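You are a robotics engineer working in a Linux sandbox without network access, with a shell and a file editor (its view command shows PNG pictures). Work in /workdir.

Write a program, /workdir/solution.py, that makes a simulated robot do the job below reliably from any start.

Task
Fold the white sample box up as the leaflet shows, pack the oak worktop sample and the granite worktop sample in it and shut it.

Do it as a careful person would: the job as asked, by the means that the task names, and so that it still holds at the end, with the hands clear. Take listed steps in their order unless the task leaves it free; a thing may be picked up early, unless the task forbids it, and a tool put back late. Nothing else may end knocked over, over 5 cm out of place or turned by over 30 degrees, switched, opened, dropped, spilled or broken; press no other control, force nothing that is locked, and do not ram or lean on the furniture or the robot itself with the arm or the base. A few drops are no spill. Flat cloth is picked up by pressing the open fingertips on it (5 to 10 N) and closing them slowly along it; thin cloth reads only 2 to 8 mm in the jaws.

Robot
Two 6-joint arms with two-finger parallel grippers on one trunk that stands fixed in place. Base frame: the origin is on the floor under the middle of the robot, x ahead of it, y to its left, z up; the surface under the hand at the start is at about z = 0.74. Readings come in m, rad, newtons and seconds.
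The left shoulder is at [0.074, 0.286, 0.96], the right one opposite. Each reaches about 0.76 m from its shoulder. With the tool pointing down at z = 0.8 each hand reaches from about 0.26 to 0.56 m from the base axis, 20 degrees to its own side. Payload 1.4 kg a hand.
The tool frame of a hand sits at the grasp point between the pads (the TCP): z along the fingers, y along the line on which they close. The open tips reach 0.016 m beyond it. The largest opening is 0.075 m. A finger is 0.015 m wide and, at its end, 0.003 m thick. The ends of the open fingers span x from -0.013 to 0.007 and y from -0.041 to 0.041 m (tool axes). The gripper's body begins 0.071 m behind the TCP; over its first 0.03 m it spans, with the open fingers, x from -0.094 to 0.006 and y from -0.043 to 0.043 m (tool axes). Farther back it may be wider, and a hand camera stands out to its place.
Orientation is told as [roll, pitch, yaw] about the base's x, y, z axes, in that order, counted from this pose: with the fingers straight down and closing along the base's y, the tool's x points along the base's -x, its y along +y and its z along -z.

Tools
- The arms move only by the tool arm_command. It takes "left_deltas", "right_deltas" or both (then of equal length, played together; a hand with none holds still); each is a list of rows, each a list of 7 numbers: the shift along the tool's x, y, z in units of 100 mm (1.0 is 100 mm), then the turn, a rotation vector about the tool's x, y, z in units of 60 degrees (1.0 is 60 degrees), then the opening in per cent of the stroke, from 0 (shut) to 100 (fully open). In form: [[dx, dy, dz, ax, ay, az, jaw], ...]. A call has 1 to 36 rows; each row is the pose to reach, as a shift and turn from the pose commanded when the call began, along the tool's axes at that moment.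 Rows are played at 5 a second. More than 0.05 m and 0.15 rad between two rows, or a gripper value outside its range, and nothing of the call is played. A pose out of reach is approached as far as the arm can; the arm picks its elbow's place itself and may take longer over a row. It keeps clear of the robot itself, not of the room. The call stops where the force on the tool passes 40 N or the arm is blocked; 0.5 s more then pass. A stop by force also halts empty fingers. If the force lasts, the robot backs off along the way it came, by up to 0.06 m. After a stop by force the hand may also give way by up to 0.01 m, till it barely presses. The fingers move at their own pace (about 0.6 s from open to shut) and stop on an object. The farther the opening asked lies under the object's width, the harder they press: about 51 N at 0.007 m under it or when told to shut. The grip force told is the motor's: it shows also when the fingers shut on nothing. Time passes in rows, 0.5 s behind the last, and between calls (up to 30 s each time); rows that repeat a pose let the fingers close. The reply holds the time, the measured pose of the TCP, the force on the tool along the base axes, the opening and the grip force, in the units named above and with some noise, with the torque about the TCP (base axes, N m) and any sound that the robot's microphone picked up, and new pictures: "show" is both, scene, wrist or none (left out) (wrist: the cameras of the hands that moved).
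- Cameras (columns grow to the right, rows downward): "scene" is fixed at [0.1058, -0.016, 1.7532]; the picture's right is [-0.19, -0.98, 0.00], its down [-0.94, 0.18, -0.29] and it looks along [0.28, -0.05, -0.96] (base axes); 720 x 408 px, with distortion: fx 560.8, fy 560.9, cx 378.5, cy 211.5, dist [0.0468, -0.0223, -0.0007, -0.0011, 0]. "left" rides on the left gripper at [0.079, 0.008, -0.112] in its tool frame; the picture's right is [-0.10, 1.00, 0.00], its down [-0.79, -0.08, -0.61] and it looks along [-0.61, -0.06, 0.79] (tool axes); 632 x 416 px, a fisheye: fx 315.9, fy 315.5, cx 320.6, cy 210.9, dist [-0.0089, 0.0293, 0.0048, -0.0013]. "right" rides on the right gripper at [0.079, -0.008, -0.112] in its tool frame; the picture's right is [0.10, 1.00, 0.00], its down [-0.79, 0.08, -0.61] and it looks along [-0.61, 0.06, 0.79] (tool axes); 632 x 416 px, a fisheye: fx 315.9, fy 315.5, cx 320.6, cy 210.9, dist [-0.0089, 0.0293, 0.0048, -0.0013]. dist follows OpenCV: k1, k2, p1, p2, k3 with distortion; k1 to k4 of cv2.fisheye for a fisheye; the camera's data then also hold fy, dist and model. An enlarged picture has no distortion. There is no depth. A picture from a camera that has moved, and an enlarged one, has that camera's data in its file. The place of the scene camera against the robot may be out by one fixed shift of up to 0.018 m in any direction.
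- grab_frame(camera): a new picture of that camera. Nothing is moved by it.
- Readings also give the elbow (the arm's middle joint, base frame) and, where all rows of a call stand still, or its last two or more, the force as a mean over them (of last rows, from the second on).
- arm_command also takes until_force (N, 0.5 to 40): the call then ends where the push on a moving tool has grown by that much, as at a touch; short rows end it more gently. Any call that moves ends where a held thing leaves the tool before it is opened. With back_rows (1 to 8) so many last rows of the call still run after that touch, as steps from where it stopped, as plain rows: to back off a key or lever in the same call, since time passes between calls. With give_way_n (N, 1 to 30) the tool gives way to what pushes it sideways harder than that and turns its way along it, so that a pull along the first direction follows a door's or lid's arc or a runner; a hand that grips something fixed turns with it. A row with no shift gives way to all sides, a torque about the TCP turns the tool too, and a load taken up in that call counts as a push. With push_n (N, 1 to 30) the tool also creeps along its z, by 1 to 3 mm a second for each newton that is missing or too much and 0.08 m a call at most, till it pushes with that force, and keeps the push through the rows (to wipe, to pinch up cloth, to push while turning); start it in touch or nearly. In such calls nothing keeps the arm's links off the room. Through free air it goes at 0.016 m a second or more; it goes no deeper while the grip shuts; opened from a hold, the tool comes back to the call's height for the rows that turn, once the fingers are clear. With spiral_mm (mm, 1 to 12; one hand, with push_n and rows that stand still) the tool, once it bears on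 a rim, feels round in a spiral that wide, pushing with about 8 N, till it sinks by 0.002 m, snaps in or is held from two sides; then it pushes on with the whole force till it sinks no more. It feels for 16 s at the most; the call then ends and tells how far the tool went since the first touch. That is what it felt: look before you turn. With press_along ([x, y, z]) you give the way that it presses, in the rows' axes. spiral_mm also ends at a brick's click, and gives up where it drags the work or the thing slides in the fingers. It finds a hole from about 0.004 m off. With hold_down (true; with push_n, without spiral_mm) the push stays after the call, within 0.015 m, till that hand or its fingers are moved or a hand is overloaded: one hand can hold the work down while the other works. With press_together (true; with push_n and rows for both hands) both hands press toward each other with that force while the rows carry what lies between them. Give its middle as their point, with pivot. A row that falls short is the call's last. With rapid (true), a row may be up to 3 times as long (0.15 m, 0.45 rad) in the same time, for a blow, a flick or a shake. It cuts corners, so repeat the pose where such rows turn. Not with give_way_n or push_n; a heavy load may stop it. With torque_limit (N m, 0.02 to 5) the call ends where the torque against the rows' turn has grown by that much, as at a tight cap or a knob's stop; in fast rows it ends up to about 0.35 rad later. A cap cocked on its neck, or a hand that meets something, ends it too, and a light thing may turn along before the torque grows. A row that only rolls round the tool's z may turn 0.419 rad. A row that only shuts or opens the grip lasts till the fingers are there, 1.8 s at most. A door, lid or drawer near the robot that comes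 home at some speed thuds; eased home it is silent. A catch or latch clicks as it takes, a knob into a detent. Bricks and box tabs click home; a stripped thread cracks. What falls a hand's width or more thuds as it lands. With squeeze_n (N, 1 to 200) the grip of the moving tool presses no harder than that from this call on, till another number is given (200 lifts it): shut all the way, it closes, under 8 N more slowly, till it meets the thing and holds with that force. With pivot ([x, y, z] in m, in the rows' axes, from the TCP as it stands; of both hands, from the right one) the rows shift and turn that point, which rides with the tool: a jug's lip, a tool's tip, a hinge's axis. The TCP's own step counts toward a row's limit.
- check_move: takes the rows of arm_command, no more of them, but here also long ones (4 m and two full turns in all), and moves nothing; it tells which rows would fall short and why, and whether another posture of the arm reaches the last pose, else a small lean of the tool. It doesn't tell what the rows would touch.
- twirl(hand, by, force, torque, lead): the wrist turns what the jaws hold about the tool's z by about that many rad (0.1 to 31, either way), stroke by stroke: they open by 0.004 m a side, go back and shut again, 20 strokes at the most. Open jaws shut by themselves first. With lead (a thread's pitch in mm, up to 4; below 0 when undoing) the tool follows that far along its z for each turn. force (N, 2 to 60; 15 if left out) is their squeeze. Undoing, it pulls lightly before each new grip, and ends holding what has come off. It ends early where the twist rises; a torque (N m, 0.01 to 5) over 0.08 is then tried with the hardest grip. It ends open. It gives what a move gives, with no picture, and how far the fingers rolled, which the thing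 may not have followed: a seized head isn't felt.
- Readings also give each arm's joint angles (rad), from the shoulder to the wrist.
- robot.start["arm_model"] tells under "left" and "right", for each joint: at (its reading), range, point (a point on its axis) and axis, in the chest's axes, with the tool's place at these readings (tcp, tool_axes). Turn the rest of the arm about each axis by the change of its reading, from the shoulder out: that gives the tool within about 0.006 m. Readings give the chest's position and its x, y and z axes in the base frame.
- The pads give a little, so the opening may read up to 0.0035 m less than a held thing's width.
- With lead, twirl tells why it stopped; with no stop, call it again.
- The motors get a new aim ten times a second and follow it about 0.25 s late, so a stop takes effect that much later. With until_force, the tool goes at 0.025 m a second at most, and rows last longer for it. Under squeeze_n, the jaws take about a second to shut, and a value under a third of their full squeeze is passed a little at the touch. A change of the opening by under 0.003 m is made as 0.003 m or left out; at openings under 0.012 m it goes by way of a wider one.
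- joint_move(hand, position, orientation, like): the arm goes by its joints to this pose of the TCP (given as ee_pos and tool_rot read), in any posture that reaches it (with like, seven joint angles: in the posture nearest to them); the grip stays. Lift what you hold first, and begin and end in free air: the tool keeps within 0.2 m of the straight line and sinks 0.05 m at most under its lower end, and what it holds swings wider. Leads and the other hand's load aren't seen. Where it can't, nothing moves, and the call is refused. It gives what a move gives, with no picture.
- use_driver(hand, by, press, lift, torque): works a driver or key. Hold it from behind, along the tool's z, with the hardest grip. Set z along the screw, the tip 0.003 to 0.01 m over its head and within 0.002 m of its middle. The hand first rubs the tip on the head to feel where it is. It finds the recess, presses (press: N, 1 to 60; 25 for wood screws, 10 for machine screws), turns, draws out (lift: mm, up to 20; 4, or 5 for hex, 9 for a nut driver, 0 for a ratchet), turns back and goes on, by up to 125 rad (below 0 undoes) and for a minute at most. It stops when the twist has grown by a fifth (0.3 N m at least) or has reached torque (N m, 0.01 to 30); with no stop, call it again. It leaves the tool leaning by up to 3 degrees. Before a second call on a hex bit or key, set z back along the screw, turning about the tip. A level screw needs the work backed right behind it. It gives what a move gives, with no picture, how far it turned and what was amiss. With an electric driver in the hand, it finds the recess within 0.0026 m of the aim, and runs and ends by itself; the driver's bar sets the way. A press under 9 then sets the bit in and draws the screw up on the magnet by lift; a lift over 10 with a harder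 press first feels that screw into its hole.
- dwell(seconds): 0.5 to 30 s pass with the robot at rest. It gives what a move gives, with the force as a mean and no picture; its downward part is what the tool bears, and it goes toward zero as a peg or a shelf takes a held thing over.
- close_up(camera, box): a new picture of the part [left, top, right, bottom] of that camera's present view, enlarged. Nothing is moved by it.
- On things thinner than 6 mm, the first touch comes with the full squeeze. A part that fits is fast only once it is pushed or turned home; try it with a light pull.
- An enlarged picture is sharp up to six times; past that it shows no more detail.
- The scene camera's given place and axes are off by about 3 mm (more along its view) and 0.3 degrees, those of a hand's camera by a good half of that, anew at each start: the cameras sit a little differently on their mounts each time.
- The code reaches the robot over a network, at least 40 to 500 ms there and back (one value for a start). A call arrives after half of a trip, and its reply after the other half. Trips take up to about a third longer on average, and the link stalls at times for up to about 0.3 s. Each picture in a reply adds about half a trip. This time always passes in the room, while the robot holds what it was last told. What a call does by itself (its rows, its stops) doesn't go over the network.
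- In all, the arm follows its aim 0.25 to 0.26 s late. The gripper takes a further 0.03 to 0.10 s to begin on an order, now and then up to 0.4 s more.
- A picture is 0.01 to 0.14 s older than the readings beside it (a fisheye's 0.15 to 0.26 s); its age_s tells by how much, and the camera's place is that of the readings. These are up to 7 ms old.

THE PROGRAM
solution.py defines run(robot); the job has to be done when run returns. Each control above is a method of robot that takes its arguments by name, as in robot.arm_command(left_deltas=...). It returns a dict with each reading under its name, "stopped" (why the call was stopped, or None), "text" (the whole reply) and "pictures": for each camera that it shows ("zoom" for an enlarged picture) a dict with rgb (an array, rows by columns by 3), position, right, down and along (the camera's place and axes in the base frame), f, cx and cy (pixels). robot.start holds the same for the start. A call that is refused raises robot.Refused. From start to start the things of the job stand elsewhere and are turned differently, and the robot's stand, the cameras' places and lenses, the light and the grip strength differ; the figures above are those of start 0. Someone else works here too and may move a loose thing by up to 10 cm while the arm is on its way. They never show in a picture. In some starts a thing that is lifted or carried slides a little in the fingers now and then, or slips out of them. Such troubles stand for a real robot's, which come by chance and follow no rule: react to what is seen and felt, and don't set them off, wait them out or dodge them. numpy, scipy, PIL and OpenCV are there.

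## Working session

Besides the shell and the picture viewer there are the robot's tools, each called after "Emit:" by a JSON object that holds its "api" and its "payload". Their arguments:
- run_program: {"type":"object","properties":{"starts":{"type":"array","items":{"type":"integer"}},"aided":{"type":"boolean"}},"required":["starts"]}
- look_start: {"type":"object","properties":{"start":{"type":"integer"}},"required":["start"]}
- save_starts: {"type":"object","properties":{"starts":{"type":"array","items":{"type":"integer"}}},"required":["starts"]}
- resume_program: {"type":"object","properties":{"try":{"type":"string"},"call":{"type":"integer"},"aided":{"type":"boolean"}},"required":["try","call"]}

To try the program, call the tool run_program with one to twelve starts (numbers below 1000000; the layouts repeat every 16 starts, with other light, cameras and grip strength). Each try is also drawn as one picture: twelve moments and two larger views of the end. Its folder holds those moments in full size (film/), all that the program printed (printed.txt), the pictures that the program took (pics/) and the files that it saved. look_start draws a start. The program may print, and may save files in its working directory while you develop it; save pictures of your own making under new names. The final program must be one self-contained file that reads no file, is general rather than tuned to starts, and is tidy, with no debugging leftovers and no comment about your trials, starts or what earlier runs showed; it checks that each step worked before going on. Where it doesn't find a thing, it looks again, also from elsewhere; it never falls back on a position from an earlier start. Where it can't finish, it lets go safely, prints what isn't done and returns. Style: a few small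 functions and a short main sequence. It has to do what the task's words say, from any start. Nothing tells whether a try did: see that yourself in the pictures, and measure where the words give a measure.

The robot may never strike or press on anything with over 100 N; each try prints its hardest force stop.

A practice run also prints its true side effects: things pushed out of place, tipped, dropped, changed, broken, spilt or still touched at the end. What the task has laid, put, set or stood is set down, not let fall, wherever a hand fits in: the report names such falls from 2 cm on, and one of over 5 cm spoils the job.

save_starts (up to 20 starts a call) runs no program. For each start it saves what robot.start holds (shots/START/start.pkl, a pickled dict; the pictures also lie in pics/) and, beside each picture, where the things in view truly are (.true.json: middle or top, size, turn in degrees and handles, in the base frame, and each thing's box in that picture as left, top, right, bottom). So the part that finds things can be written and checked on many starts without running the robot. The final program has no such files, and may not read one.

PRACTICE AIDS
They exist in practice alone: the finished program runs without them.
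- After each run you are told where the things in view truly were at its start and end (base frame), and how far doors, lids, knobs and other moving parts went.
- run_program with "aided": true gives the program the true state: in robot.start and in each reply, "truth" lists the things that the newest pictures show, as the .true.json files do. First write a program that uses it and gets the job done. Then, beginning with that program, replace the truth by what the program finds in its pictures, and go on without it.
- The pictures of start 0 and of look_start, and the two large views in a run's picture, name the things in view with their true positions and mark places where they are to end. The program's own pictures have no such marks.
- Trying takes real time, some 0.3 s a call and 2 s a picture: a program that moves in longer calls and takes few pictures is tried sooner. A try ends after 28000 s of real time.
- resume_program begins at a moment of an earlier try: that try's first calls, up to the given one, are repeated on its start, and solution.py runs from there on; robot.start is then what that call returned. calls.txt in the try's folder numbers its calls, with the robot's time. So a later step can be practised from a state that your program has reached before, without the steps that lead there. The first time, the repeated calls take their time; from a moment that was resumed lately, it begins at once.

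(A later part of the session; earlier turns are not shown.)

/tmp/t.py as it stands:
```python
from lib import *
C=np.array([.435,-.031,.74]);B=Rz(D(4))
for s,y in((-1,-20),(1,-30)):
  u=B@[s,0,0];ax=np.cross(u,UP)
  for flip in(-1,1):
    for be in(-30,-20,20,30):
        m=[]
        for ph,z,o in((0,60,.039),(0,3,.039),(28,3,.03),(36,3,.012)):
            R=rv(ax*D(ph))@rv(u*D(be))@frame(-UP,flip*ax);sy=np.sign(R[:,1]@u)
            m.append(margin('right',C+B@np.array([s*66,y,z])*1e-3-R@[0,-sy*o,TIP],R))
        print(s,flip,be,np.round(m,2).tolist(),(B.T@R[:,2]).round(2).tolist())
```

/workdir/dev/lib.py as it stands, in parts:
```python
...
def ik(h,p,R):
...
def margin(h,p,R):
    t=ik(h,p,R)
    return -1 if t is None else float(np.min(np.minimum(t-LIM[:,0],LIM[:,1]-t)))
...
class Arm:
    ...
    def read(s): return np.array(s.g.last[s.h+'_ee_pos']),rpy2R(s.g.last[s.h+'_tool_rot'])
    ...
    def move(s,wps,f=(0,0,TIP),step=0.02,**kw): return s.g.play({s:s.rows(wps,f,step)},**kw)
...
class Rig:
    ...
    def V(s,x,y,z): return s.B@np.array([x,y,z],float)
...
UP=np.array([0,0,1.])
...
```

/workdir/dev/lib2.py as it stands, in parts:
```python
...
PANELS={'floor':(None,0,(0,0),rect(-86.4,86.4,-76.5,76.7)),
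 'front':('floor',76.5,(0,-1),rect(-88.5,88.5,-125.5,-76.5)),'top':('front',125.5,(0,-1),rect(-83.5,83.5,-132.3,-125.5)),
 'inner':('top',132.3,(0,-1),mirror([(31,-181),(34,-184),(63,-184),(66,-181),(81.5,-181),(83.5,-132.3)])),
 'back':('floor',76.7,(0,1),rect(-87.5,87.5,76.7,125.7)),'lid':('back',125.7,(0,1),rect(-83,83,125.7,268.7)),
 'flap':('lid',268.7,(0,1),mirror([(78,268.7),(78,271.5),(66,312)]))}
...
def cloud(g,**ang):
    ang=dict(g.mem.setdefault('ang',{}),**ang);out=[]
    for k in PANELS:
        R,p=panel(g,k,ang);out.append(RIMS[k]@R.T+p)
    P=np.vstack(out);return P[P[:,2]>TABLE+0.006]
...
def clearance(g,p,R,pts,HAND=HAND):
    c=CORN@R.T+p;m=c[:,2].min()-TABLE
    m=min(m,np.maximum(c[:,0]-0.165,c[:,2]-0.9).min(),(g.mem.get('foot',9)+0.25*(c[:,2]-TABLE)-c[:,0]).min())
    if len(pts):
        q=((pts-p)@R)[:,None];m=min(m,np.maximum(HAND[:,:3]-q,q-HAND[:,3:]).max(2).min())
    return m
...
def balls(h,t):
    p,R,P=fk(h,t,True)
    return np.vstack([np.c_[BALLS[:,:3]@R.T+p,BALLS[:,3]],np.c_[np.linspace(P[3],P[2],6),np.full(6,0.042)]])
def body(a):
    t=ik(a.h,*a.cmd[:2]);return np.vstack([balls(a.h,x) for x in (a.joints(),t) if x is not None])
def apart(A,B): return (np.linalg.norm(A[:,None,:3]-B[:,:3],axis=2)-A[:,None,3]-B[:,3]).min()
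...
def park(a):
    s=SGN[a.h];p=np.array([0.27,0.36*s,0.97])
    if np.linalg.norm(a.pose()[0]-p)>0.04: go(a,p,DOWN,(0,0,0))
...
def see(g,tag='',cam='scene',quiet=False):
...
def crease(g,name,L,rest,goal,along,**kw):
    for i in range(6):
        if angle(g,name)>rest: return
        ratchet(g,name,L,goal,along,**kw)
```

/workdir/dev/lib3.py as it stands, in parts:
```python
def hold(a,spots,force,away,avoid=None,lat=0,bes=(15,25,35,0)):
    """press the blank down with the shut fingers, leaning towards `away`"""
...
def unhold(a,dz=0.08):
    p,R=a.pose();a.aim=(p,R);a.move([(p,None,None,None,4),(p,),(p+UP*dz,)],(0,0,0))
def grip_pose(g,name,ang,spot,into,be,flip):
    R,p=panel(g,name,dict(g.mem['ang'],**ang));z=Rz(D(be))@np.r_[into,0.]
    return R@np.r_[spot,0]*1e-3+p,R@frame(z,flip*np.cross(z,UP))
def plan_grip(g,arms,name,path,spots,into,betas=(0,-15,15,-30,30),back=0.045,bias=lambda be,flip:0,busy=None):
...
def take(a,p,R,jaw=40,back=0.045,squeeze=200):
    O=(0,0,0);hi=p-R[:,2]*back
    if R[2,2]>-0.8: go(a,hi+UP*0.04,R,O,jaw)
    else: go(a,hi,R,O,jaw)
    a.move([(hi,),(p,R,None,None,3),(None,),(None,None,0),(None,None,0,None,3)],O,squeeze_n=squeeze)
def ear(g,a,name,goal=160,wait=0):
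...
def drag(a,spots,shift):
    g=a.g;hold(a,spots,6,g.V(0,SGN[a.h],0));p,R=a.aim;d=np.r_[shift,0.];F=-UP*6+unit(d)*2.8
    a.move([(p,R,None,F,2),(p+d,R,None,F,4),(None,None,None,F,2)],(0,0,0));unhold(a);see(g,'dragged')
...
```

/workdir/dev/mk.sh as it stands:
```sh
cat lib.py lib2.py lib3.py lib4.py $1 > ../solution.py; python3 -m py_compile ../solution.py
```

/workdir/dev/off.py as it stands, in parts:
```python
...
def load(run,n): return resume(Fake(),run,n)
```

```bash
cd /workdir/dev; cat lib2.py lib3.py lib4.py g1.py off.py
```

```text
def rect(x0,x1,y0,y1): return [(x0,y0),(x1,y0),(x1,y1),(x0,y1)]
def mirror(P): return P+[(-x,y) for x,y in P[::-1]]
PANELS={'floor':(None,0,(0,0),rect(-86.4,86.4,-76.5,76.7)),
 'front':('floor',76.5,(0,-1),rect(-88.5,88.5,-125.5,-76.5)),'top':('front',125.5,(0,-1),rect(-83.5,83.5,-132.3,-125.5)),
 'inner':('top',132.3,(0,-1),mirror([(31,-181),(34,-184),(63,-184),(66,-181),(81.5,-181),(83.5,-132.3)])),
 'back':('floor',76.7,(0,1),rect(-87.5,87.5,76.7,125.7)),'lid':('back',125.7,(0,1),rect(-83,83,125.7,268.7)),
 'flap':('lid',268.7,(0,1),mirror([(78,268.7),(78,271.5),(66,312)]))}
for s_,n_ in((-1,'l'),(1,'r')):
    sx=lambda P:[(s_*x,y) for x,y in P]
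    PANELS[n_+'s']=('floor',86.4,(s_,0),sx(rect(86.4,136.5,-74.5,74.5)))
    PANELS[n_+'fe']=(n_+'s',73.3,(0,-1),sx([(90,-73.3),(90,-134),(124,-134),(134.5,-114),(134.5,-73.3)]))
    PANELS[n_+'be']=(n_+'s',73.3,(0,1),sx([(90,73.3),(134.5,73.3),(134.5,112),(124,131),(90,131)]))
    PANELS[n_+'w']=('lid',82.1,(s_,0),sx([(82.1,133.5),(90,134.5),(100,141),(110,154),(124,178),(124,249),(82.1,264)]))
NAMES={'left side':'ls','right side':'rs','left front ear':'lfe','right front ear':'rfe','left back ear':'lbe','right back ear':'rbe','front wall':'front','wall top':'top','inner wall':'inner','back wall':'back','lid':'lid','lid flap':'flap','left lid wing':'lw','right lid wing':'rw'}
MID=0.0014
def panel(g,name,ang=None):
    ang=g.mem.setdefault('ang',{}) if ang is None else ang
    par,dist,u,_=PANELS[name]
    if par is None: return g.B,g.C+UP*MID
    R,p=panel(g,par,ang);u=np.r_[u,0.];h=u*dist*1e-3;Q=rv(np.cross(u,UP)*D(ang.get(name,0)))
    return R@Q,p+R@(h-Q@h)
def rim(P,step=8):
    P=np.array(P,float);return np.vstack([np.linspace(a,b,int(np.linalg.norm(b-a)/step)+1,endpoint=False) for a,b in zip(P,np.roll(P,-1,0))])*1e-3
RIMS={k:np.c_[rim(v[3]),np.zeros(len(rim(v[3])))] for k,v in PANELS.items()}
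def cloud(g,**ang):
    ang=dict(g.mem.setdefault('ang',{}),**ang);out=[]
    for k in PANELS:
        R,p=panel(g,k,ang);out.append(RIMS[k]@R.T+p)
    P=np.vstack(out);return P[P[:,2]>TABLE+0.006]
HAND=np.array([[-94,-43,-101,6,43,-71],[-85,-62,-145,0,62,-101],[55,-24,-145,103,24,-100],[-80,-38,-240,-8,38,-145]])*1e-3
CORN=np.array([[b[3*i],b[1+3*j],b[2+3*k]] for b in HAND for i in(0,1) for j in(0,1) for k in(0,1)])
FING=np.vstack([HAND,np.array([[-15,-43,-25,7,43,16],[-45,-50,-71,7,50,-25]])*1e-3])
def clearance(g,p,R,pts,HAND=HAND):
    c=CORN@R.T+p;m=c[:,2].min()-TABLE
    m=min(m,np.maximum(c[:,0]-0.165,c[:,2]-0.9).min(),(g.mem.get('foot',9)+0.25*(c[:,2]-TABLE)-c[:,0]).min())
    if len(pts):
        q=((pts-p)@R)[:,None];m=min(m,np.maximum(HAND[:,:3]-q,q-HAND[:,3:]).max(2).min())
    return m
BALLS=np.array([[-5,0,0,20],[-20,0,-40,35],[-15,0,-100,45],[-70,0,-100,45],[-44,0,-130,58],[-44,0,-190,45],[79,0,-115,32],[30,0,-120,30]])*1e-3
def balls(h,t):
    p,R,P=fk(h,t,True)
    return np.vstack([np.c_[BALLS[:,:3]@R.T+p,BALLS[:,3]],np.c_[np.linspace(P[3],P[2],6),np.full(6,0.042)]])
def body(a):
    t=ik(a.h,*a.cmd[:2]);return np.vstack([balls(a.h,x) for x in (a.joints(),t) if x is not None])
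def apart(A,B): return (np.linalg.norm(A[:,None,:3]-B[:,:3],axis=2)-A[:,None,3]-B[:,3]).min()
def rate(g,a,poses,busy=None):
    m=c=9
    for p,R,pts in poses:
        t=ik(a.h,p-a.shift,R)
        if t is None: return -9,-9
        t=t-a.off;m=min(m,np.minimum(t-LIM[:,0],LIM[:,1]-t).min(),(t[2]+1.33)*0.4)
        if m<0: return m,-9
        c=min(c,clearance(g,p,R,pts))
        if busy is not None: c=min(c,apart(balls(a.h,t),busy)*0.6)
    return m,c
def strength(a,p,R):
    t=ik(a.h,p,R)
    if t is None: return 0
    J=jac(a.h,t)[:3];return 0.185/np.linalg.norm((J/KP)@J[2])
def best(g,options,tag='',busy=None):
    top=None;busy={a.h:body(other(a)) if busy is None else None if busy is False else busy for a in (g.L,g.R)}
    for a,key,cost,poses in options:
        if top is not None and 2-cost<top[0]: continue
        m,c=rate(g,a,poses,busy[a.h]);s=min(m/0.25,1)+min(c/0.02,1)-cost-(9 if m<0.05 or c<0.002 else 0)
        if top is None or s>top[0]: top=(s,a,key,m,c)
    print(f' plan {tag} {top[1].h} {top[2]} m {top[3]:.2f} c {top[4]*1e3:.0f}')
    if top[0]<-5: raise ValueError('no plan '+tag)
    return top[1],top[2]
def go(a,p,R,f=(0,0,TIP),jaw=None):
    g=a.g;p=np.array(p,float)-R@np.array(f,float);t1=a.solve(p,R);t0=a.joints();pts=cloud(g);jaw=a.cmd[2] if jaw is None else jaw
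    U=np.linspace(0,1,int(np.abs(t1-t0).max()/0.1)+3)[1:];low=min(p[2],a.pose()[0][2],0.87)-0.01;top=None;busy=body(other(a))
    for bump in (0,0.1,0.2,0.35,0.5):
        T=[np.clip(t0+(t1-t0)*u-np.sin(np.pi*u)*bump*np.array([0,1,0,-0.5,0,0]),LIM[:,0]+0.03,LIM[:,1]-0.03) for u in U]
        P=[fk(a.h,t+a.off) for t in T];c=sum(min(clearance(g,q,Q,pts,FING),0.02,q[2]-low+0.02,apart(balls(a.h,t),busy)) for (q,Q),t in zip(P,T))
        if top is None or c>top[0]+0.004: top=(c,T)
    rows=[];prev=a.cmd
    for t in top[1]:
        r=fk(a.h,t);w=logR(r[1]@prev[1].T);n=int(max(1,np.ceil(np.linalg.norm(r[0]-prev[0])/0.048),np.ceil(np.linalg.norm(w)/0.145)))
        rows+=[(prev[0]+(r[0]-prev[0])*i/n,rv(w*i/n)@prev[1],jaw) for i in range(1,n+1)];prev=r
    a.aim=(p,R);a.F=np.zeros(3);a.sg=np.zeros(6)
    g.play({a:rows},squeeze_n=200)
    if np.abs(a.joints()-t1).max()>D(1.6): print(' resync',np.degrees(a.joints()-t1));a.jump(p,R,(0,0,0))
def park(a):
    s=SGN[a.h];p=np.array([0.27,0.36*s,0.97])
    if np.linalg.norm(a.pose()[0]-p)>0.04: go(a,p,DOWN,(0,0,0))
def other(a): return a.g.L if a.h=='right' else a.g.R
def see(g,tag='',cam='scene',quiet=False):
    r=g.rec(g.r.grab_frame(camera=cam));T=tr(r);b=T.get('box');s='';ang=g.mem.setdefault('ang',{})
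    if b:
        y0=np.degrees(np.arctan2(g.B[1,0],g.B[0,0]));dy=(b['yaw']-y0+90)%180-90
        s=f"moved {1e3*g.B.T@(np.array(b['centre'])-g.C)} {dy:.0f}"+(f" tilt {b['tilt']}" if b['tilt'] else '')
        if not quiet: g.C=np.r_[b['centre'][:2],TABLE];g.B=Rz(D(y0+dy))
    new={NAMES[k]:t['now'] for k,t in T.items() if k in NAMES}
    print(f'[{g.n}]',tag,s,' '.join(f'{k}={v:.1f}' for k,v in new.items() if abs(v-ang.get(k,0))>1))
    if not quiet: ang.update(new);g.mark()
    return T
def bend(name,t): return {'top':t/2,'inner':t/2} if name=='top' else {name:t}
def angle(g,name): return sum(g.mem['ang'].get(k,0) for k in bend(name,0))
def ratchet(g,name,L,goal,along,base=None,ph1=35,dmax=52,dbg=False,hold=3):
    """one stroke of a fold with one finger standing on the panel's flat parent"""
    par,dist,u2,_=PANELS[name];u=g.V(*u2,0);ax=np.cross(u,UP);th0=angle(g,name)
    flat=th0<4;d=min(dmax,(76 if flat else 70)-L*np.cos(D(th0)));s0=L*np.sin(D(th0))+1.5
    reach=(s0+d*np.sin(D(ph1)))/L;last=reach>1.15
    th1=goal if last else min(goal,ph1+np.degrees(np.arcsin(min(reach,1))))
    gap=lambda th,ph:min(75,d*np.cos(D(ph))+L*np.cos(D(th-ph))+1.5)
    thm=min(th1,ph1+90);path=[(th0+(thm-th0)*k,ph1*k) for k in np.linspace(0,1,8)]
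    if not last: path=[(min(th1,ph+np.degrees(np.arcsin(min(1,(s0+d*np.sin(D(ph)))/L)))),ph) for _,ph in path]
    path=[(th,ph,gap(th,ph)) for th,ph in path];r=d*np.sin(D(ph1))
    for t in np.linspace(thm,th1,int((th1-thm)/7)+2)[1:]:
        x,z=d+r*np.cos(D(t))+1.4*np.sin(D(t)),r*np.sin(D(t))-1.4*np.cos(D(t))-1.4
        path.append((t,np.degrees(np.arctan2(z,x)),np.hypot(x,z)) if t>ph1+90 else path[-1])
    def setup(y,be,flip):
        Rt=lambda ph:rv(ax*D(ph))@rv(u*D(be))@frame(-UP,flip*ax)
        sy=np.sign(Rt(0)[:,1]@u);fx=-0.003+0.008*np.clip(-Rt(0)[2,0]*8,-1,1)
        return g.C+u*(dist-d)*1e-3+g.V(*np.abs(u2[::-1]),0)*y*1e-3+UP*0.003,Rt,lambda o:np.array([fx,-sy*(o*5e-4+0.001),TIP])
    clouds=[cloud(g,**bend(name,t)) for t in (th0,path[3][0],thm,th1)]
    def options():
        for y in along:
            for be in (0,-10,10,-20,20,-30,30):
                for flip in (1,-1):
                    P,Rt,fi=setup(y,be,flip);hov=UP*0.065
                    poses=[(P+h-Rt(ph)@fi(o),Rt(ph),c) for h,ph,o,c in ((hov,0,75,clouds[0]),(0,0,75,clouds[0]),(0,*path[3][1:],clouds[1]),(0,*path[7][1:],clouds[2]),(0,*path[-1][1:],clouds[3]),(UP*0.03,ph1,75,clouds[0]))]
                    for a in (g.L,g.R): yield a,(y,be,flip),max(0,22-strength(a,*poses[3][:2]))/10+abs(be)/60+abs(y-np.mean(along))/400+0.15*(g.mem.get('used')!=(a.h,flip)),poses
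    a,key=best(g,options(),f'{name} d {d:.0f} to {th1:.0f}',False);P,Rt,fi=setup(*key);g.mem['used']=(a.h,key[2])
    park(other(a));f=fi(75);Fz=-UP*22;lat=-u*(0.5 if flat else 2)
    if flat:
        fo=fi(73)*[1,-1,1];E=P+u*(d+L)*1e-3-UP*0.003;P=P-u*0.003
        go(a,E+u*0.007+UP*0.06,Rt(-6),fo,100)
        a.move([(E+u*0.007+UP*0.006,),(None,),(E+u*0.007-UP*0.002,None,None,None,2),(None,None,None,-UP*1.5,2),(E-u*0.003-UP*0.002,None,None,-UP*1.5-u*1.2,4),(None,None,None,-UP*1.5-u*1.2,2),(P,Rt(-2.8),None,Fz*0.6,4,f)],fo)
    else:
        go(a,P+UP*0.065,Rt(0),f,100)
        a.move([(P+UP*0.008,),(None,),(P-UP*0.005,None,None,None,3),(None,),(P,None,None,Fz*0.6,3)],f)
    if dbg: a.rp(f'down want {g.B.T@(P-g.C)*1e3}',f)
    jaw=lambda o:float(np.clip(o/0.75,0,100));bias=0 if last else 12 if flat else 8
    o=gap(th0,0)
    wps=[(P,None,None if flat else jaw(o-bias),Fz,2,fi(o)),(P,None,jaw(o-bias),Fz+lat,1,fi(o)),(P,None,None,Fz+lat,3 if flat else 1,fi(o))]
    for th,ph,o in path[1:]: wps.append((P,Rt(ph),jaw(o-bias),Fz+lat*(1+(th>110)),1,fi(o)))
    wps+=[(P,None,None,Fz+lat,hold if th1>100 else 2,fi(o)),(P,Rt(ph1),jaw(path[7][2]),Fz,3,fi(path[7][2])),(P,None,100,Fz*0.6,4,f),(P,None,100,Fz*0.3,2,f),(P,None,100,None,2,f),(P+UP*0.06,None,None,None,2,f)]
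    rows=a.rows(wps,f)
    g.play({a:rows},squeeze_n=24 if last else 5 if flat else 9)
    see(g,'free')
def crease(g,name,L,rest,goal,along,**kw):
    for i in range(6):
        if angle(g,name)>rest: return
        ratchet(g,name,L,goal,along,**kw)

def hold(a,spots,force,away,avoid=None,lat=0,bes=(15,25,35,0)):
    """press the blank down with the shut fingers, leaning towards `away`"""
    g=a.g;pts=cloud(g);az=np.arctan2(away[1],away[0]);b=other(a)
    busy=body(b) if avoid is None else np.vstack([balls(b.h,b.solve(p,R)) for p,R in avoid])
    def setup(i,turn,be,spin):
        w=Rz(az+D(turn))[:,0];R=frame(-UP*np.cos(D(be))-w*np.sin(D(be)),w)@Rz(D(spin))
        return g.W(*spots[i]),R,np.array([-0.003+0.008*np.clip(-R[2,0]*8,-1,1),0.003*np.clip(-R[2,1]*8,-1,1),TIP])
    def options():
        for i in range(len(spots)):
            for be in bes:
                for turn in (0,-30,30,-60,60):
                    for spin in (0,90,180,270):
                        P,R,f=setup(i,turn,be,spin)
                        yield a,(i,turn,be,spin),abs(turn)/300+abs(be-bes[0])/150+max(0,force*1.5-strength(a,P-R@f,R))/10+i*0.05,[(P+UP*h-R@f,R,pts) for h in (0,0.07)]
    _,key=best(g,options(),'hold',busy);P,R,f=setup(*key);force=min(force,0.65*strength(a,P-R@f,R))
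    go(a,P+UP*0.075,R,f,0)
    a.move([(P+UP*0.008,),(None,),(P-UP*0.005,None,None,None,3),(None,),(P,None,None,-UP*force,3),(P,None,None,-UP*force+lat)],f)
def unhold(a,dz=0.08):
    p,R=a.pose();a.aim=(p,R);a.move([(p,None,None,None,4),(p,),(p+UP*dz,)],(0,0,0))
def grip_pose(g,name,ang,spot,into,be,flip):
    R,p=panel(g,name,dict(g.mem['ang'],**ang));z=Rz(D(be))@np.r_[into,0.]
    return R@np.r_[spot,0]*1e-3+p,R@frame(z,flip*np.cross(z,UP))
def plan_grip(g,arms,name,path,spots,into,betas=(0,-15,15,-30,30),back=0.045,bias=lambda be,flip:0,busy=None):
    clouds=[cloud(g,**k) for k in path]
    def options():
        for spot in spots:
            for be in betas:
                for flip in (1,-1):
                    P=[grip_pose(g,name,k,spot,into,be,flip)+(c,) for k,c in zip(path,clouds)]
                    P+=[(p-R[:,2]*back,R,c) for p,R,c in (P[0],P[-1])]
                    for a in arms: yield a,(spot,be,flip),abs(be)/60+bias(be,flip),P
    a,(spot,be,flip)=best(g,options(),name,busy)
    return a,lambda **ang:grip_pose(g,name,ang,spot,into,be,flip)
def take(a,p,R,jaw=40,back=0.045,squeeze=200):
    O=(0,0,0);hi=p-R[:,2]*back
    if R[2,2]>-0.8: go(a,hi+UP*0.04,R,O,jaw)
    else: go(a,hi,R,O,jaw)
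    a.move([(hi,),(p,R,None,None,3),(None,),(None,None,0),(None,None,0,None,3)],O,squeeze_n=squeeze)
def ear(g,a,name,goal=160,wait=0):
    side,dist,u,_=PANELS[name];s=-1 if name[0]=='l' else 1;th0=g.mem['ang'].get(name,0);rest=0.6*(goal-15)
    path=[{name:t,side:89} for t in (*np.linspace(th0,goal,6),rest)]
    _,G0=plan_grip(g,[a],name,path,[(s*130,u[1]*(dist+44))],(-s,0),bias=lambda be,flip:0.3*(flip*s*u[1]>0));G=lambda t:G0(**{name:t,side:89})
    take(a,*G(th0),jaw=50);O=(0,0,0)
    a.move([G(t)+(None,-UP*1.5) for t in np.linspace(th0,goal,12)[1:]]+[(None,None,None,-UP*1.5,4)],O)
    p,R=G(rest)
    a.move([G(t) for t in np.linspace(goal,rest,5)[1:]]+[(None,None,36),(None,None,36,None,2),(p-R[:,2]*0.05,)],O)
    see(g,'free')
def drag(a,spots,shift):
    g=a.g;hold(a,spots,6,g.V(0,SGN[a.h],0));p,R=a.aim;d=np.r_[shift,0.];F=-UP*6+unit(d)*2.8
    a.move([(p,R,None,F,2),(p+d,R,None,F,4),(None,None,None,F,2)],(0,0,0));unhold(a);see(g,'dragged')
def tip_up(g,a,spots,dz=0.028):
    _,G=plan_grip(g,[a],'ls',[{}],[(-127,y) for y in spots],(1,0),betas=(0,-15,15,-30,30))
    p,R=G();take(a,p,R,50)
    a.move([(p+UP*dz,R,None,UP*0.6,4)],(0,0,0));return p,R
def set_down(a,p,R):
    a.move([(p,R,None,None,4),(None,None,40),(None,None,40,None,2),(p-R[:,2]*0.06,)],(0,0,0))
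MY=0.2
def snd(r):
    s=[l[:200] for l in r['text'].split('\n') if 'sound' in l.lower() or 'click' in l.lower() or 'heard' in l.lower()]
    if s: print(s,[k for k in r if 'sound' in k])
def crease_front(g,a):
    O=(0,0,0);u=g.V(0,1,0);b=other(a)
    key=lambda f,t,i,*_:dict(front=f,top=t,inner=i)
    path=[(14,10,6,0,1),(20,25,8,0.3,4),(26,50,8,0,5),(26,75,8,0,4),(22,102,8,0,2),(40,84,6,2,2),(60,66,3,3.5,2),(84,50,0,4.5,3),(46,54,0,0,0)]
    _,G=plan_grip(g,[a],'inner',[key(*path[k]) for k in (0,2,4,7,8)],[(0,-175)],(0,1),betas=(0,-12,12,-25,25),busy=False)
    p,R=G(**key(*path[0]));sy=np.sign(R[2,1]);low=lambda o:np.array([-0.003,-sy*(o*5e-4+0.002),TIP]);E=g.W(0,-181,0);f=low(36)
    R=G(**key(0,36,0))[1]
    go(a,E-u*0.015+UP*0.05,R,f,48)
    held=tip_up(g,b,(10,30,50))
    a.move([(E-u*0.015+UP*0.006,),(None,None,None,None,2),(E+u*0.015+UP*0.006,None,None,None,4),(None,)],f);a.rp('under',f)
    set_down(b,*held);see(g,'under');hold(b,[(0,215,3),(-30,215,3)],16,u,lat=-u*2)
    p,R=G(**key(*path[0]));a.move([(p,R,0,UP*1.5,4,O),(None,None,0,UP*1.5,2,O)],f);a.rp('got',O);see(g,'held',quiet=True)
    if g.last[a.h+'_opening']<0.001: raise ValueError('missed')
    Rp,pp=panel(g,'inner',key(*path[0]));f=R.T@(Rp@[0,-0.1323,0]+pp-p)
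    def wp(fr,t,i,lat,push):
        p,R=G(**key(fr,t,i))
        return p+R@f,R,None,g.V(0,np.sin(D(fr)),np.cos(D(fr)))*lat+g.V(0,np.cos(D(fr)),-np.sin(D(fr)))*push,2
    for i,j in((1,3),(3,5),(5,8)):
        a.move([wp(*k) for k in path[i:j]]+[wp(*path[j-1])],f);a.rp(path[j-1],f);see(g,'held',quiet=True)
    P,R=wp(*path[-1])[:2]
    a.move([wp(65,52,0,2,1),(P,R,0,None,2),(None,None,45),(None,None,45,None,3),(P-R[:,2]*0.05,)],f)
    see(g,'free')
def roll_over(g,a,dbg=True,ru=30,rl=23):
    u=g.V(0,1,0);X=lambda q:g.W(0,-76.7+q[0],1.4+q[1]);b=other(a);A=g.mem['ang'];f0,t0,i0=A['front'],A['top'],A['inner']
    dr=lambda t:np.array([-np.cos(D(t)),np.sin(D(t))]);nr=lambda t:dr(t-90);jx=lambda t:dr(180-t)
    lower=lambda f:rl*dr(f)+1.5*nr(f)
    upper=lambda f,t,i:49.3*dr(f)+6.8*dr(f+t)+ru*dr(f+t+i)+1.5*nr(f+t+i)
    def both(f,t,i):
        c=upper(f,t,i)-lower(f);return lower(f),np.degrees(np.arctan2(c[1],c[0])),np.linalg.norm(c)
    _,tau,o=both(78,86,6);off=o*jx(tau)
    path=[(upper(f0,t0,i0)-off+d,tau,o,np.zeros(2)) for d in ([-25,45],[-22,0])]
    path+=[(upper(f,t,i)-off,tau,o,-n*nr(f+t+i)) for f,t,i,n in ((f0,t0,i0,0),(60,64,2,1.2),(72,75,4,3))]
    path+=[both(f,t,i)+(np.array(F),) for f,t,i,F in ((78,86,6,(1,-4.5)),(84,98,8,(2,-6.5)),(89,110,9,(2.5,-7.5)),(90,119,12,(3,-7.5)),(90,120,22,(3,-7)),(90,120,31,(3,-7)),(90,102,54,(3,-6)),(90,82,80,(3,-5)),(90,66,105,(3,-4)))]
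    print([(round(p[1]),round(p[2])) for p in path[5:]])
    def setup(be,flip):
        def pose(q,tau,o,F):
            j=u*np.cos(D(tau))+UP*np.sin(D(tau));R=rv(j*D(be))@frame(u*np.sin(D(tau))-UP*np.cos(D(tau)),flip*g.V(1,0,0))
            return X(q),R,o/0.75,u*F[0]+UP*F[1],2,np.array([-0.003,-np.sign(R[:,1]@j)*o*5e-4,TIP])
        return [pose(*k) for k in path]
    pts=cloud(g,front=90,top=90,inner=90)
    _,key=best(g,((a,(be,flip),abs(be)/60,[(w[0]-w[1]@w[5],w[1],pts) for w in setup(be,flip)]) for be in (0,-12,12,-25,25) for flip in (1,-1)),'fork')
    W=setup(*key)
    go(a,W[0][0],W[0][1],W[0][5],W[0][2])
    for i,j in ((1,6),(6,9),(9,11),(11,14)):
        snd(a.move(W[i:j]+[W[j-1]],W[i-1][5]))
        if dbg:
            a.rp(f'want {g.B.T@(W[j-1][0]-g.C)*1e3}',W[j-1][5]);T=see(g,quiet=True)
    P,R,_,F,_,f=W[-1];f0=f*[1,0.6,1];R=frame(-UP,R[:,0])
    for j,F in ((0,4),(0,10),(15,6),(24,3)):
        snd(a.move([(P,R,j,u*2-UP*F,3,f0),(P,R,j,u*2-UP*F,3,f0)],f0));a.rp('shut',f0);see(g,quiet=True)
    p,R=a.pose();a.aim=(p,R)
    a.move([(p,R,None,None,3),(p,R,70),(p,R,70,None,2),(p+UP*0.06,)],(0,0,0));see(g,'free')

O3=(0,0,0)
def clamp(g,a,press=6,xs=(0,),betas=(0,-15,15,-30,30),extra=()):
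    """grip the finished front wall from above"""
    _,G=plan_grip(g,[a],'front',[{}],[(x,-125.5+12) for x in xs],(0,1),betas=betas)
    p,R=G();p=p+g.V(0,0.0034,0);take(a,p,R,45)
    a.move([(p,R,None,-UP*press,2)],O3);return p,R
def unclamp(a):
    p,R=a.pose();a.aim=(p,R);a.move([(p,R,None,None,3),(None,None,45),(None,None,45,None,2),(p-R[:,2]*0.06,)],O3)
def pitched(g,deg):
    H=g.W(0,-78,0);Q=rv(g.V(1,0,0)*D(deg));return lambda p,R:(H+Q@(p-H),Q@R)
def raise_lid(g,a,tilt=10,goal=94):
    b=other(a);p0,R0=b.aim;X=pitched(g,tilt);b0=tilt*390/235
    path=[dict(back=t) for t in np.linspace(b0,goal,5)]
    _,G=plan_grip(g,[a],'flap',path,[(x,306) for x in (0,-30,30)],(0,-1),betas=(0,-15,15,-25,25,-35,35,-45,45))
    p,R=X(*G(back=-0.5));hi=p-R[:,2]*0.045
    go(a,hi+UP*0.03,R,O3,60)
    b.move([X(p0,R0)+(None,-UP*4,5),(None,None,None,-UP*4,2)],O3);see(g,'tipped',quiet=True)
    a.move([(hi,),(p,R,None,None,3),(None,),(None,None,0),(None,None,0,None,3)],O3,squeeze_n=200);a.rp('got',O3)
    g.play({a:a.rows([G(back=b0)+(None,UP*1,5)],O3),b:b.rows([(p0,R0,None,-UP*7,5)],O3)})
    F=lambda t:g.V(0,-np.sin(D(t)),np.cos(D(t)))
    a.move([G(back=t)+(None,F(t)*1.0) for t in np.linspace(b0,goal,9)[1:]]+[(None,None,None,F(goal)*1.3,2)],O3);see(g,'up',quiet=True)
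    rest=0.6*(91-10);p,R=G(back=rest)
    a.move([G(back=t) for t in np.linspace(goal,rest,5)[1:]]+[(None,None,40),(None,None,40,None,2),(p-R[:,2]*0.045,)],O3)
    see(g,'free')
def wing_options(g,a,name,th0,goal):
    s=-1 if name[0]=='l' else 1;b0=g.mem['ang']['back'];rest=0.6*(goal-15)
    for b1 in (b0,b0+12,b0+25):
        path=[{name:th0+(goal-th0)*k,'back':b0+(b1-b0)*k} for k in np.linspace(0,1,6)]+[{name:rest,'back':b0}]
        clouds=[cloud(g,**k) for k in path]
        for be in (0,10,20,30,40,50):
            for flip in (1,-1):
                spot=(s*(115+be*0.1),244);P=[grip_pose(g,name,k,spot,(0,-1),-s*be,flip)+(c,) for k,c in zip(path,clouds)]
                P+=[(p-R[:,2]*0.04,R,c) for p,R,c in (P[0],P[-1])]
                yield a,(b1,be,flip),(b1-b0)/60+max(0,25-be)/40,P
FROM=('063_start8',198)
def main(g,W,V,L,R):
    u=V(0,1,0);unhold(L);park(L)
    hold(R,[(0,-73,52)],14,-u,bes=(35,25,45))
    ear(g,L,'lbe');ear(g,L,'rbe');unhold(R);park(R)
    crease(g,'lw',42,84,155,(213,200,226))
    crease(g,'rw',42,84,155,(213,200,226))
    crease(g,'flap',43,90,168,(0,-20,20))
import pickle,numpy as np,sys
exec(open('lib.py').read()+open('lib2.py').read()+open('lib3.py').read()+open('lib4.py').read())
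class Fake:
    start={}
def load(run,n): return resume(Fake(),run,n)
```

```bash
cd /workdir; ls runs/064_start8 runs/064_start8/film runs/064_start8/pics | head -50; cat runs/064_start8/printed.txt | tail -20; cat dev/t.py dev/mont.py dev/crop.py; ls start0/pics; ls shots/8 shots/8/pics
```

```text
runs/064_start8:
calls.txt
film
film.png
log.pkl
pics
printed.txt
solution.py

runs/064_start8/film:
00_380s.png
01_380s.png
02_380s.png
03_397s.png
04_397s.png
05_397s.png
06_397s.png
07_397s.png
08_397s.png
09_413s.png
10_413s.png
11_413s.png

runs/064_start8/pics:
247_scene.json
247_scene.png
 plan hold right (0, 0, 35, 0) m 0.62 c 86
 plan lbe left ((-130, 117.3), -30, 1) m -0.14 c -9000
Traceback (most recent call last):
  File "solution.py", line 478, in plan_grip
    a,(spot,be,flip)=best(g,options(),name,busy)
                     ~~~~^^^^^^^^^^^^^^^^^^^^^^^
  File "solution.py", line 367, in best
    if top[0]<-5: raise ValueError('no plan '+tag)
                  ^^^^^^^^^^^^^^^^^^^^^^^^^^^^^^^^
ValueError: no plan lbe

exec(open('off.py').read())
g=load('063_start8',198);L,R=g.L,g.R
g.mem['ang'].update(lbe=86,rbe=86,back=48)
for name,s in(('lw',-1),('rw',1)):
 for a in (L,R):
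  for b in(30,48,70,90):
   for be in(0,20,40):
    for flip in(1,-1):
        m=[margin(a.h,*grip_pose(g,name,{'back':b,name:t},(s*117,244),(0,-1),-s*be,flip)) for t in range(0,161,20)]
        if sum(np.array(m)>0.05)>=5: print(name,a.h[0],b,be,flip,''.join('#' if x>0.2 else '+' if x>0.05 else '.' for x in m))
for b in(48,70,90):
  for be in(0,-15,15,-30,30,-45,45):
    for flip in(1,-1):
        m=[margin('right',*grip_pose(g,'flap',dict(back=b,flap=t),(0,306),(0,-1),be,flip)) for t in range(0,161,20)]
        if sum(np.array(m)>0.05)>=4: print('flap R',b,be,flip,''.join('#' if x>0.2 else '+' if x>0.05 else '.' for x in m))
import sys,cv2,glob,numpy as np
# mont.py cols width files...
cols=int(sys.argv[1]);w=int(sys.argv[2]);fs=sys.argv[3:]
I=[]
for f in fs:
    im=cv2.imread(f);im=cv2.resize(im,(w,int(w*im.shape[0]/im.shape[1])),interpolation=cv2.INTER_AREA if w<im.shape[1] else cv2.INTER_CUBIC)
    cv2.putText(im,f.split('/')[-1][:-4],(4,16),0,0.55,(0,0,255),2);I.append(im)
h=max(i.shape[0] for i in I)
I=[np.pad(i,((0,h-i.shape[0]),(0,0),(0,0))) for i in I]
while len(I)%cols: I.append(np.zeros_like(I[0]))
cv2.imwrite('/tmp/a.png',np.vstack([np.hstack(I[i:i+cols]) for i in range(0,len(I),cols)]))
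import sys,cv2,numpy as np
# crop.py cols x0 y0 x1 y1 scale files
cols=int(sys.argv[1]);x0,y0,x1,y1=map(int,sys.argv[2:6]);k=float(sys.argv[6]);I=[]
for f in sys.argv[7:]:
    im=cv2.resize(cv2.imread(f)[y0:y1,x0:x1],None,fx=k,fy=k,interpolation=cv2.INTER_CUBIC);cv2.putText(im,f.split('/')[-1][:-4],(4,16),0,0.55,(0,0,255),2);I.append(im)
while len(I)%cols: I.append(np.zeros_like(I[0]))
cv2.imwrite('/tmp/a.png',np.vstack([np.hstack(I[i:i+cols]) for i in range(0,len(I),cols)]))
000_left.json
000_left.png
000_right.json
000_right.png
000_scene.json
000_scene.png
shots/8:
pics
start.pkl

shots/8/pics:
000_left.json
000_left.png
000_left.true.json
000_right.json
000_right.png
000_right.true.json
000_scene.json
000_scene.png
000_scene.true.json
```

View /workdir/start0/pics/000_scene.png

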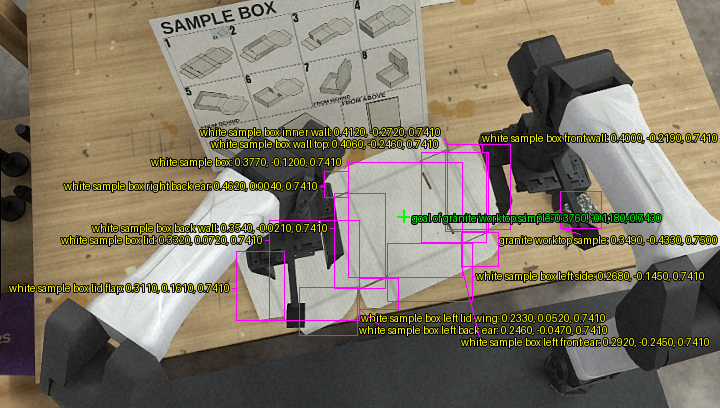

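```bash
cd /workdir; python3 dev/mont.py 2 640 runs/064_start8/film/00_380s.png runs/064_start8/film/11_413s.png runs/064_start8/pics/247_scene.png shots/8/pics/000_scene.png; ls /workdir /workdir/*.png 2>/dev/null; ls /tmp/*.png
```

```text
/workdir:
__pycache__
dev
pics
runs
shots
solution.py
start0
/tmp/a.png
/tmp/m0.png
/tmp/m1.png
```

View /tmp/a.png

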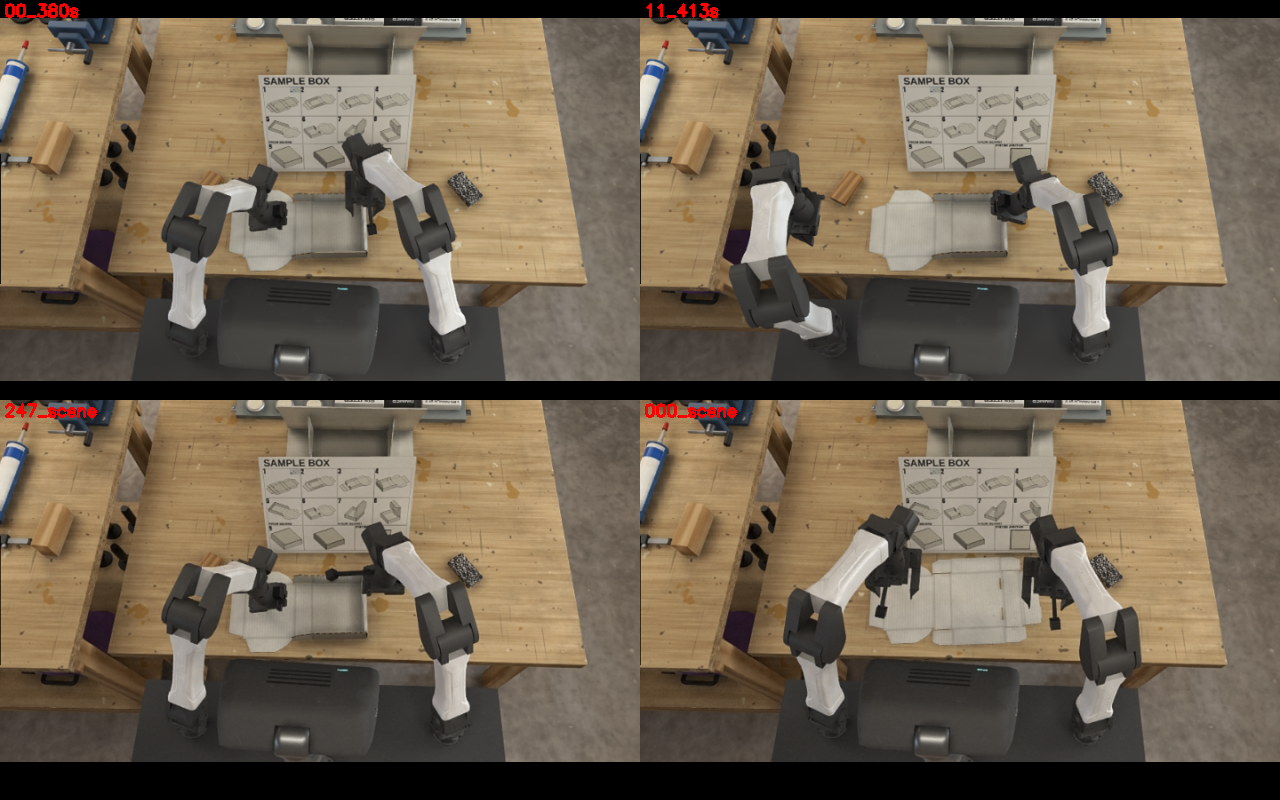

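```bash
cd /workdir/dev; python3 - <<'E'
s=open('lib3.py').read()
old=s[s.index('def ear('):s.index('def drag(')]
new='''def ear(g,a,name,goal=160,wait=0):
    side,dist,u,_=PANELS[name];s=-1 if name[0]=='l' else 1;rest=0.6*(goal-15)
    for lead in (0,14,28):
        th0=g.mem['ang'].get(name,0)+lead
        path=[{name:t,side:89} for t in (*np.linspace(th0,goal,6),rest)]
        try: _,G0=plan_grip(g,[a],name,path,[(s*130,u[1]*(dist+44))],(-s,0),bias=lambda be,flip:0.3*(flip*s*u[1]>0));break
        except ValueError:
            if lead==28: raise
    G=lambda t:G0(**{name:t,side:89})
    take(a,*G(th0),jaw=50+lead*1.6);O=(0,0,0)
    a.move([G(t)+(None,-UP*1.5) for t in np.linspace(th0,goal,12)[1:]]+[(None,None,None,-UP*1.5,4)],O)
    p,R=G(rest)
    a.move([G(t) for t in np.linspace(goal,rest,5)[1:]]+[(None,None,36),(None,None,36,None,2),(p-R[:,2]*0.05,)],O)
    see(g,'free')
'''
open('lib3.py','w').write(s.replace(old,new))
E
cat > g1.py <<'E'
FROM=('064_start8',202)
def main(g,W,V,L,R):
    u=V(0,1,0)
    ear(g,L,'lbe');ear(g,L,'rbe');unhold(R);park(R)
    crease(g,'lw',42,84,155,(213,200,226))
    crease(g,'rw',42,84,155,(213,200,226))
    crease(g,'flap',43,90,168,(0,-20,20))
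E
sh mk.sh g1.py; tail -3 ../runs/064_start8/calls.txt
```

```text
200 402.5 s arm_command
201 409.8 s arm_command
202 413.1 s arm_command
```

Emit:
{"api": "resume_program", "payload": {"try": "064_start8", "call": 202, "aided": true}}

```text
start 8: the program ran to its end; ended at 436 s after 6 calls; force stops 0; side effects: sample box roll is still touched; picture: runs/065_start8/film.png
truly, at the start (base frame, m): white sample box middle [0.435, -0.031, 0.741], turned 4.0 degrees; oak worktop sample middle [0.518, 0.355, 0.75], turned 154.0 degrees; white sample box inside top [0.435, -0.03, 0.743], turned 4.0 degrees; granite worktop sample middle [0.533, -0.407, 0.75], turned 36.0 degrees; white sample box left lid wing middle [0.321, 0.162, 0.741], turned to 0.0 degrees (shut 90.0, open 0.0); white sample box left front ear middle [0.331, -0.141, 0.741], turned to -0.0 degrees (shut 90.0, open 0.0); white sample box lid middle [0.421, 0.165, 0.741], turned to 0.0 degrees (shut 90.0, open 0.0); white sample box lid flap middle [0.415, 0.257, 0.741], turned to 0.0 degrees (shut 90.0, open 0.0); white sample box inner wall middle [0.446, -0.188, 0.741], turned to 0.0 degrees (shut 90.0, open 0.0); white sample box wall top middle [0.444, -0.16, 0.741], turned to -0.0 degrees (shut 90.0, open 0.0); white sample box left back ear middle [0.317, 0.061, 0.741], turned to 0.0 degrees (shut 90.0, open 0.0); white sample box back wall middle [0.428, 0.07, 0.741], turned to -0.0 degrees (shut 90.0, open 0.0); white sample box front wall middle [0.442, -0.132, 0.741], turned to -0.0 degrees (shut 90.0, open 0.0); white sample box left side middle [0.324, -0.039, 0.741], turned to 0.0 degrees (shut 90.0, open 0.0); white sample box right lid wing middle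 [0.521, 0.176, 0.741], turned to 0.0 degrees (shut 90.0, open 0.0); white sample box right back ear middle [0.539, 0.077, 0.741], turned to 0.0 degrees (shut 90.0, open 0.0)
truly, at the end (base frame, m): white sample box middle [0.402, -0.035, 0.742], turned 3.0 degrees; oak worktop sample middle [0.518, 0.355, 0.75], turned 154.0 degrees; white sample box inside top [0.402, -0.033, 0.743], turned 3.0 degrees; granite worktop sample middle [0.533, -0.407, 0.75], turned 36.0 degrees; white sample box wall top middle [0.406, -0.108, 0.791], turned to 90.1 degrees (shut 90.0, open 0.0); white sample box front wall middle [0.406, -0.112, 0.766], turned to 89.4 degrees (shut 90.0, open 0.0); white sample box inner wall middle [0.405, -0.105, 0.766], turned to 89.1 degrees (shut 90.0, open 0.0); white sample box left back ear middle [0.339, 0.036, 0.767], turned to 88.0 degrees (shut 90.0, open 0.0); white sample box left side middle [0.315, -0.039, 0.766], turned to 89.2 degrees (shut 90.0, open 0.0); white sample box back wall middle [0.397, 0.066, 0.742], turned to -0.3 degrees (shut 90.0, open 0.0); white sample box right side middle [0.489, -0.031, 0.766], turned to 89.2 degrees (shut 90.0, open 0.0); white sample box right back ear middle [0.486, 0.07, 0.766], turned to -5.1 degrees (shut 90.0, open 0.0); white sample box left lid wing middle [0.292, 0.16, 0.742], turned to 0.1 degrees (shut 90.0, open 0.0); white sample box lid middle [0.392, 0.162, 0.742], turned to -0.0 degrees (shut 90.0, open 0.0); white sample box right lid wing middle [0.493, 0.17, 0.742], turned to 0.1 degrees (shut 90.0, open 0.0); white sample box lid flap middle [0.388, 0.253, 0.742], turned to 0.1 degrees (shut 90.0, open 0.0)
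truly, parts that move: white sample box left lid wing turns from 90 (shut) to 0 (open) degrees: 0 at the start, 0 to 0.1 on the way, 0.1 at the end; white sample box left front ear turns from 90 (shut) to 0 (open) degrees: -0 at the start, -0 to -0 on the way, -0 at the end; white sample box lid turns from 90 (shut) to 0 (open) degrees: 0 at the start, 0 to 0.1 on the way, -0 at the end; white sample box lid flap turns from 90 (shut) to 0 (open) degrees: 0 at the start, 0 to 0.1 on the way, 0.1 at the end; white sample box inner wall turns from 90 (shut) to 0 (open) degrees: 0 at the start, 0 to 89.1 on the way, 89.1 at the end; white sample box wall top turns from 90 (shut) to 0 (open) degrees: -0 at the start, -0 to 90.1 on the way, 90.1 at the end; white sample box left back ear turns from 90 (shut) to 0 (open) degrees: 0 at the start, -6.5 to 160.7 on the way, 88 at the end; white sample box back wall turns from 90 (shut) to 0 (open) degrees: -0 at the start, -0.3 to -0 on the way, -0.3 at the end
 plan lbe left ((-130, 117.3), -30, 1) m -0.14 c -9000
 plan lbe left ((-130, 117.3), -15, 1) m 0.10 c -24
 plan lbe left ((-130, 117.3), 15, 1) m 0.09 c 4
[208] free moved [-1.  1.  2.] 1 lbe=88.0
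 plan rbe left ((130, 117.3), 0, 1) m 0.23 c -3
 plan rbe left ((130, 117.3), 0, 1) m 0.23 c -3
 plan rbe left ((130, 117.3), 0, 1) m 0.23 c -3
Traceback (most recent call last):
  File "solution.py", line 478, in plan_grip
    a,(spot,be,flip)=best(g,options(),name,busy)
                     ~~~~^^^^^^^^^^^^^^^^^^^^^^^
  File "solution.py", line 367, in best
    if top[0]<-5: raise ValueError('no plan '+tag)
                  ^^^^^^^^^^^^^^^^^^^^^^^^^^^^^^^^
ValueError: no plan rbe
```

```bash
cd /workdir/dev; cat > t.py <<'E'
exec(open('off.py').read())
g=load('065_start8',208);L,R=g.L,g.R
name='rbe';B=body(R)
for be in (0,-15,15,-30,30):
  for flip in (1,-1):
    out=[]
    for t in (0,30,60,90,120,160):
        k={name:t,'rs':89};p,Q=grip_pose(g,name,k,(130,117.3),(-1,0),be,flip);tt=ik('left',p-L.shift,Q)
        out.append('%5.2f/%3.0f/%3.0f'%(margin('left',p,Q),1e3*clearance(g,p,Q,cloud(g,**k)),1e3*apart(balls('left',tt),B)) if tt is not None else '-')
    print(be,flip,*out)
E
python3 t.py
```

```text
0 1  0.41/ 64/ 75  0.41/ 60/ 78  0.41/ 63/ 78  0.41/ 64/ 78  0.41/ 62/ 23  0.24/ 63/ -7
0 -1  0.06/ 64/ 77 -0.54/ 64/ 92 -1.00/ 64/ 98 -0.37/ 64/ 54  0.20/ 64/ 11  0.18/ 64/ -6
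-15 1 - - - -  0.10/ 41/ 35  0.32/ 50/ 17
-15 -1 -0.04/ 50/ 64 -0.60/ 50/ 91 -1.01/ 43/ 85 -0.46/ 43/ 58  0.10/ 46/ 28  0.45/ 53/ 12
15 1  0.68/ 68/ 95  0.86/ 68/ 94  0.91/ 58/ 81  0.82/ 63/ 63  0.61/ 55/ 20  0.15/ 50/-18
15 -1  0.13/ 68/102 -0.50/ 68/103 -0.99/ 43/104 -0.32/ 34/ 58  0.29/ 34/ -2 -
-30 1 - - - - -  0.38/ 38/ 50
-30 -1 -0.17/ 22/ 51 - - - -0.03/ 16/ 48  0.61/ 43/ 39
30 1  0.90/ 69/121  1.27/ 65/111  1.21/ 48/ 91  1.20/ 32/ 55  0.76/ 24/ 22 -
30 -1  0.18/ 59/133 -0.50/ 60/122 -0.99/ 29/107 -0.31/ 11/ 70  0.35/ 13/ -5 -
```

```bash
cd /workdir/dev; cat > g1.py <<'E'
FROM=('065_start8',208)
def main(g,W,V,L,R):
    u=V(0,1,0);unhold(R)
    av=[grip_pose(g,'rbe',dict(rbe=t),(130,117.3),(-1,0),0,1) for t in (100,130,160)]
    hold(R,[(0,-73,52),(-45,-73,52)],14,-u,avoid=av,bes=(35,25,45))
    ear(g,L,'rbe');unhold(R);park(R)
    crease(g,'lw',42,84,155,(213,200,226))
    crease(g,'rw',42,84,155,(213,200,226))
    crease(g,'flap',43,90,168,(0,-20,20))
E
sh mk.sh g1.py
```

```text
(no output)
```

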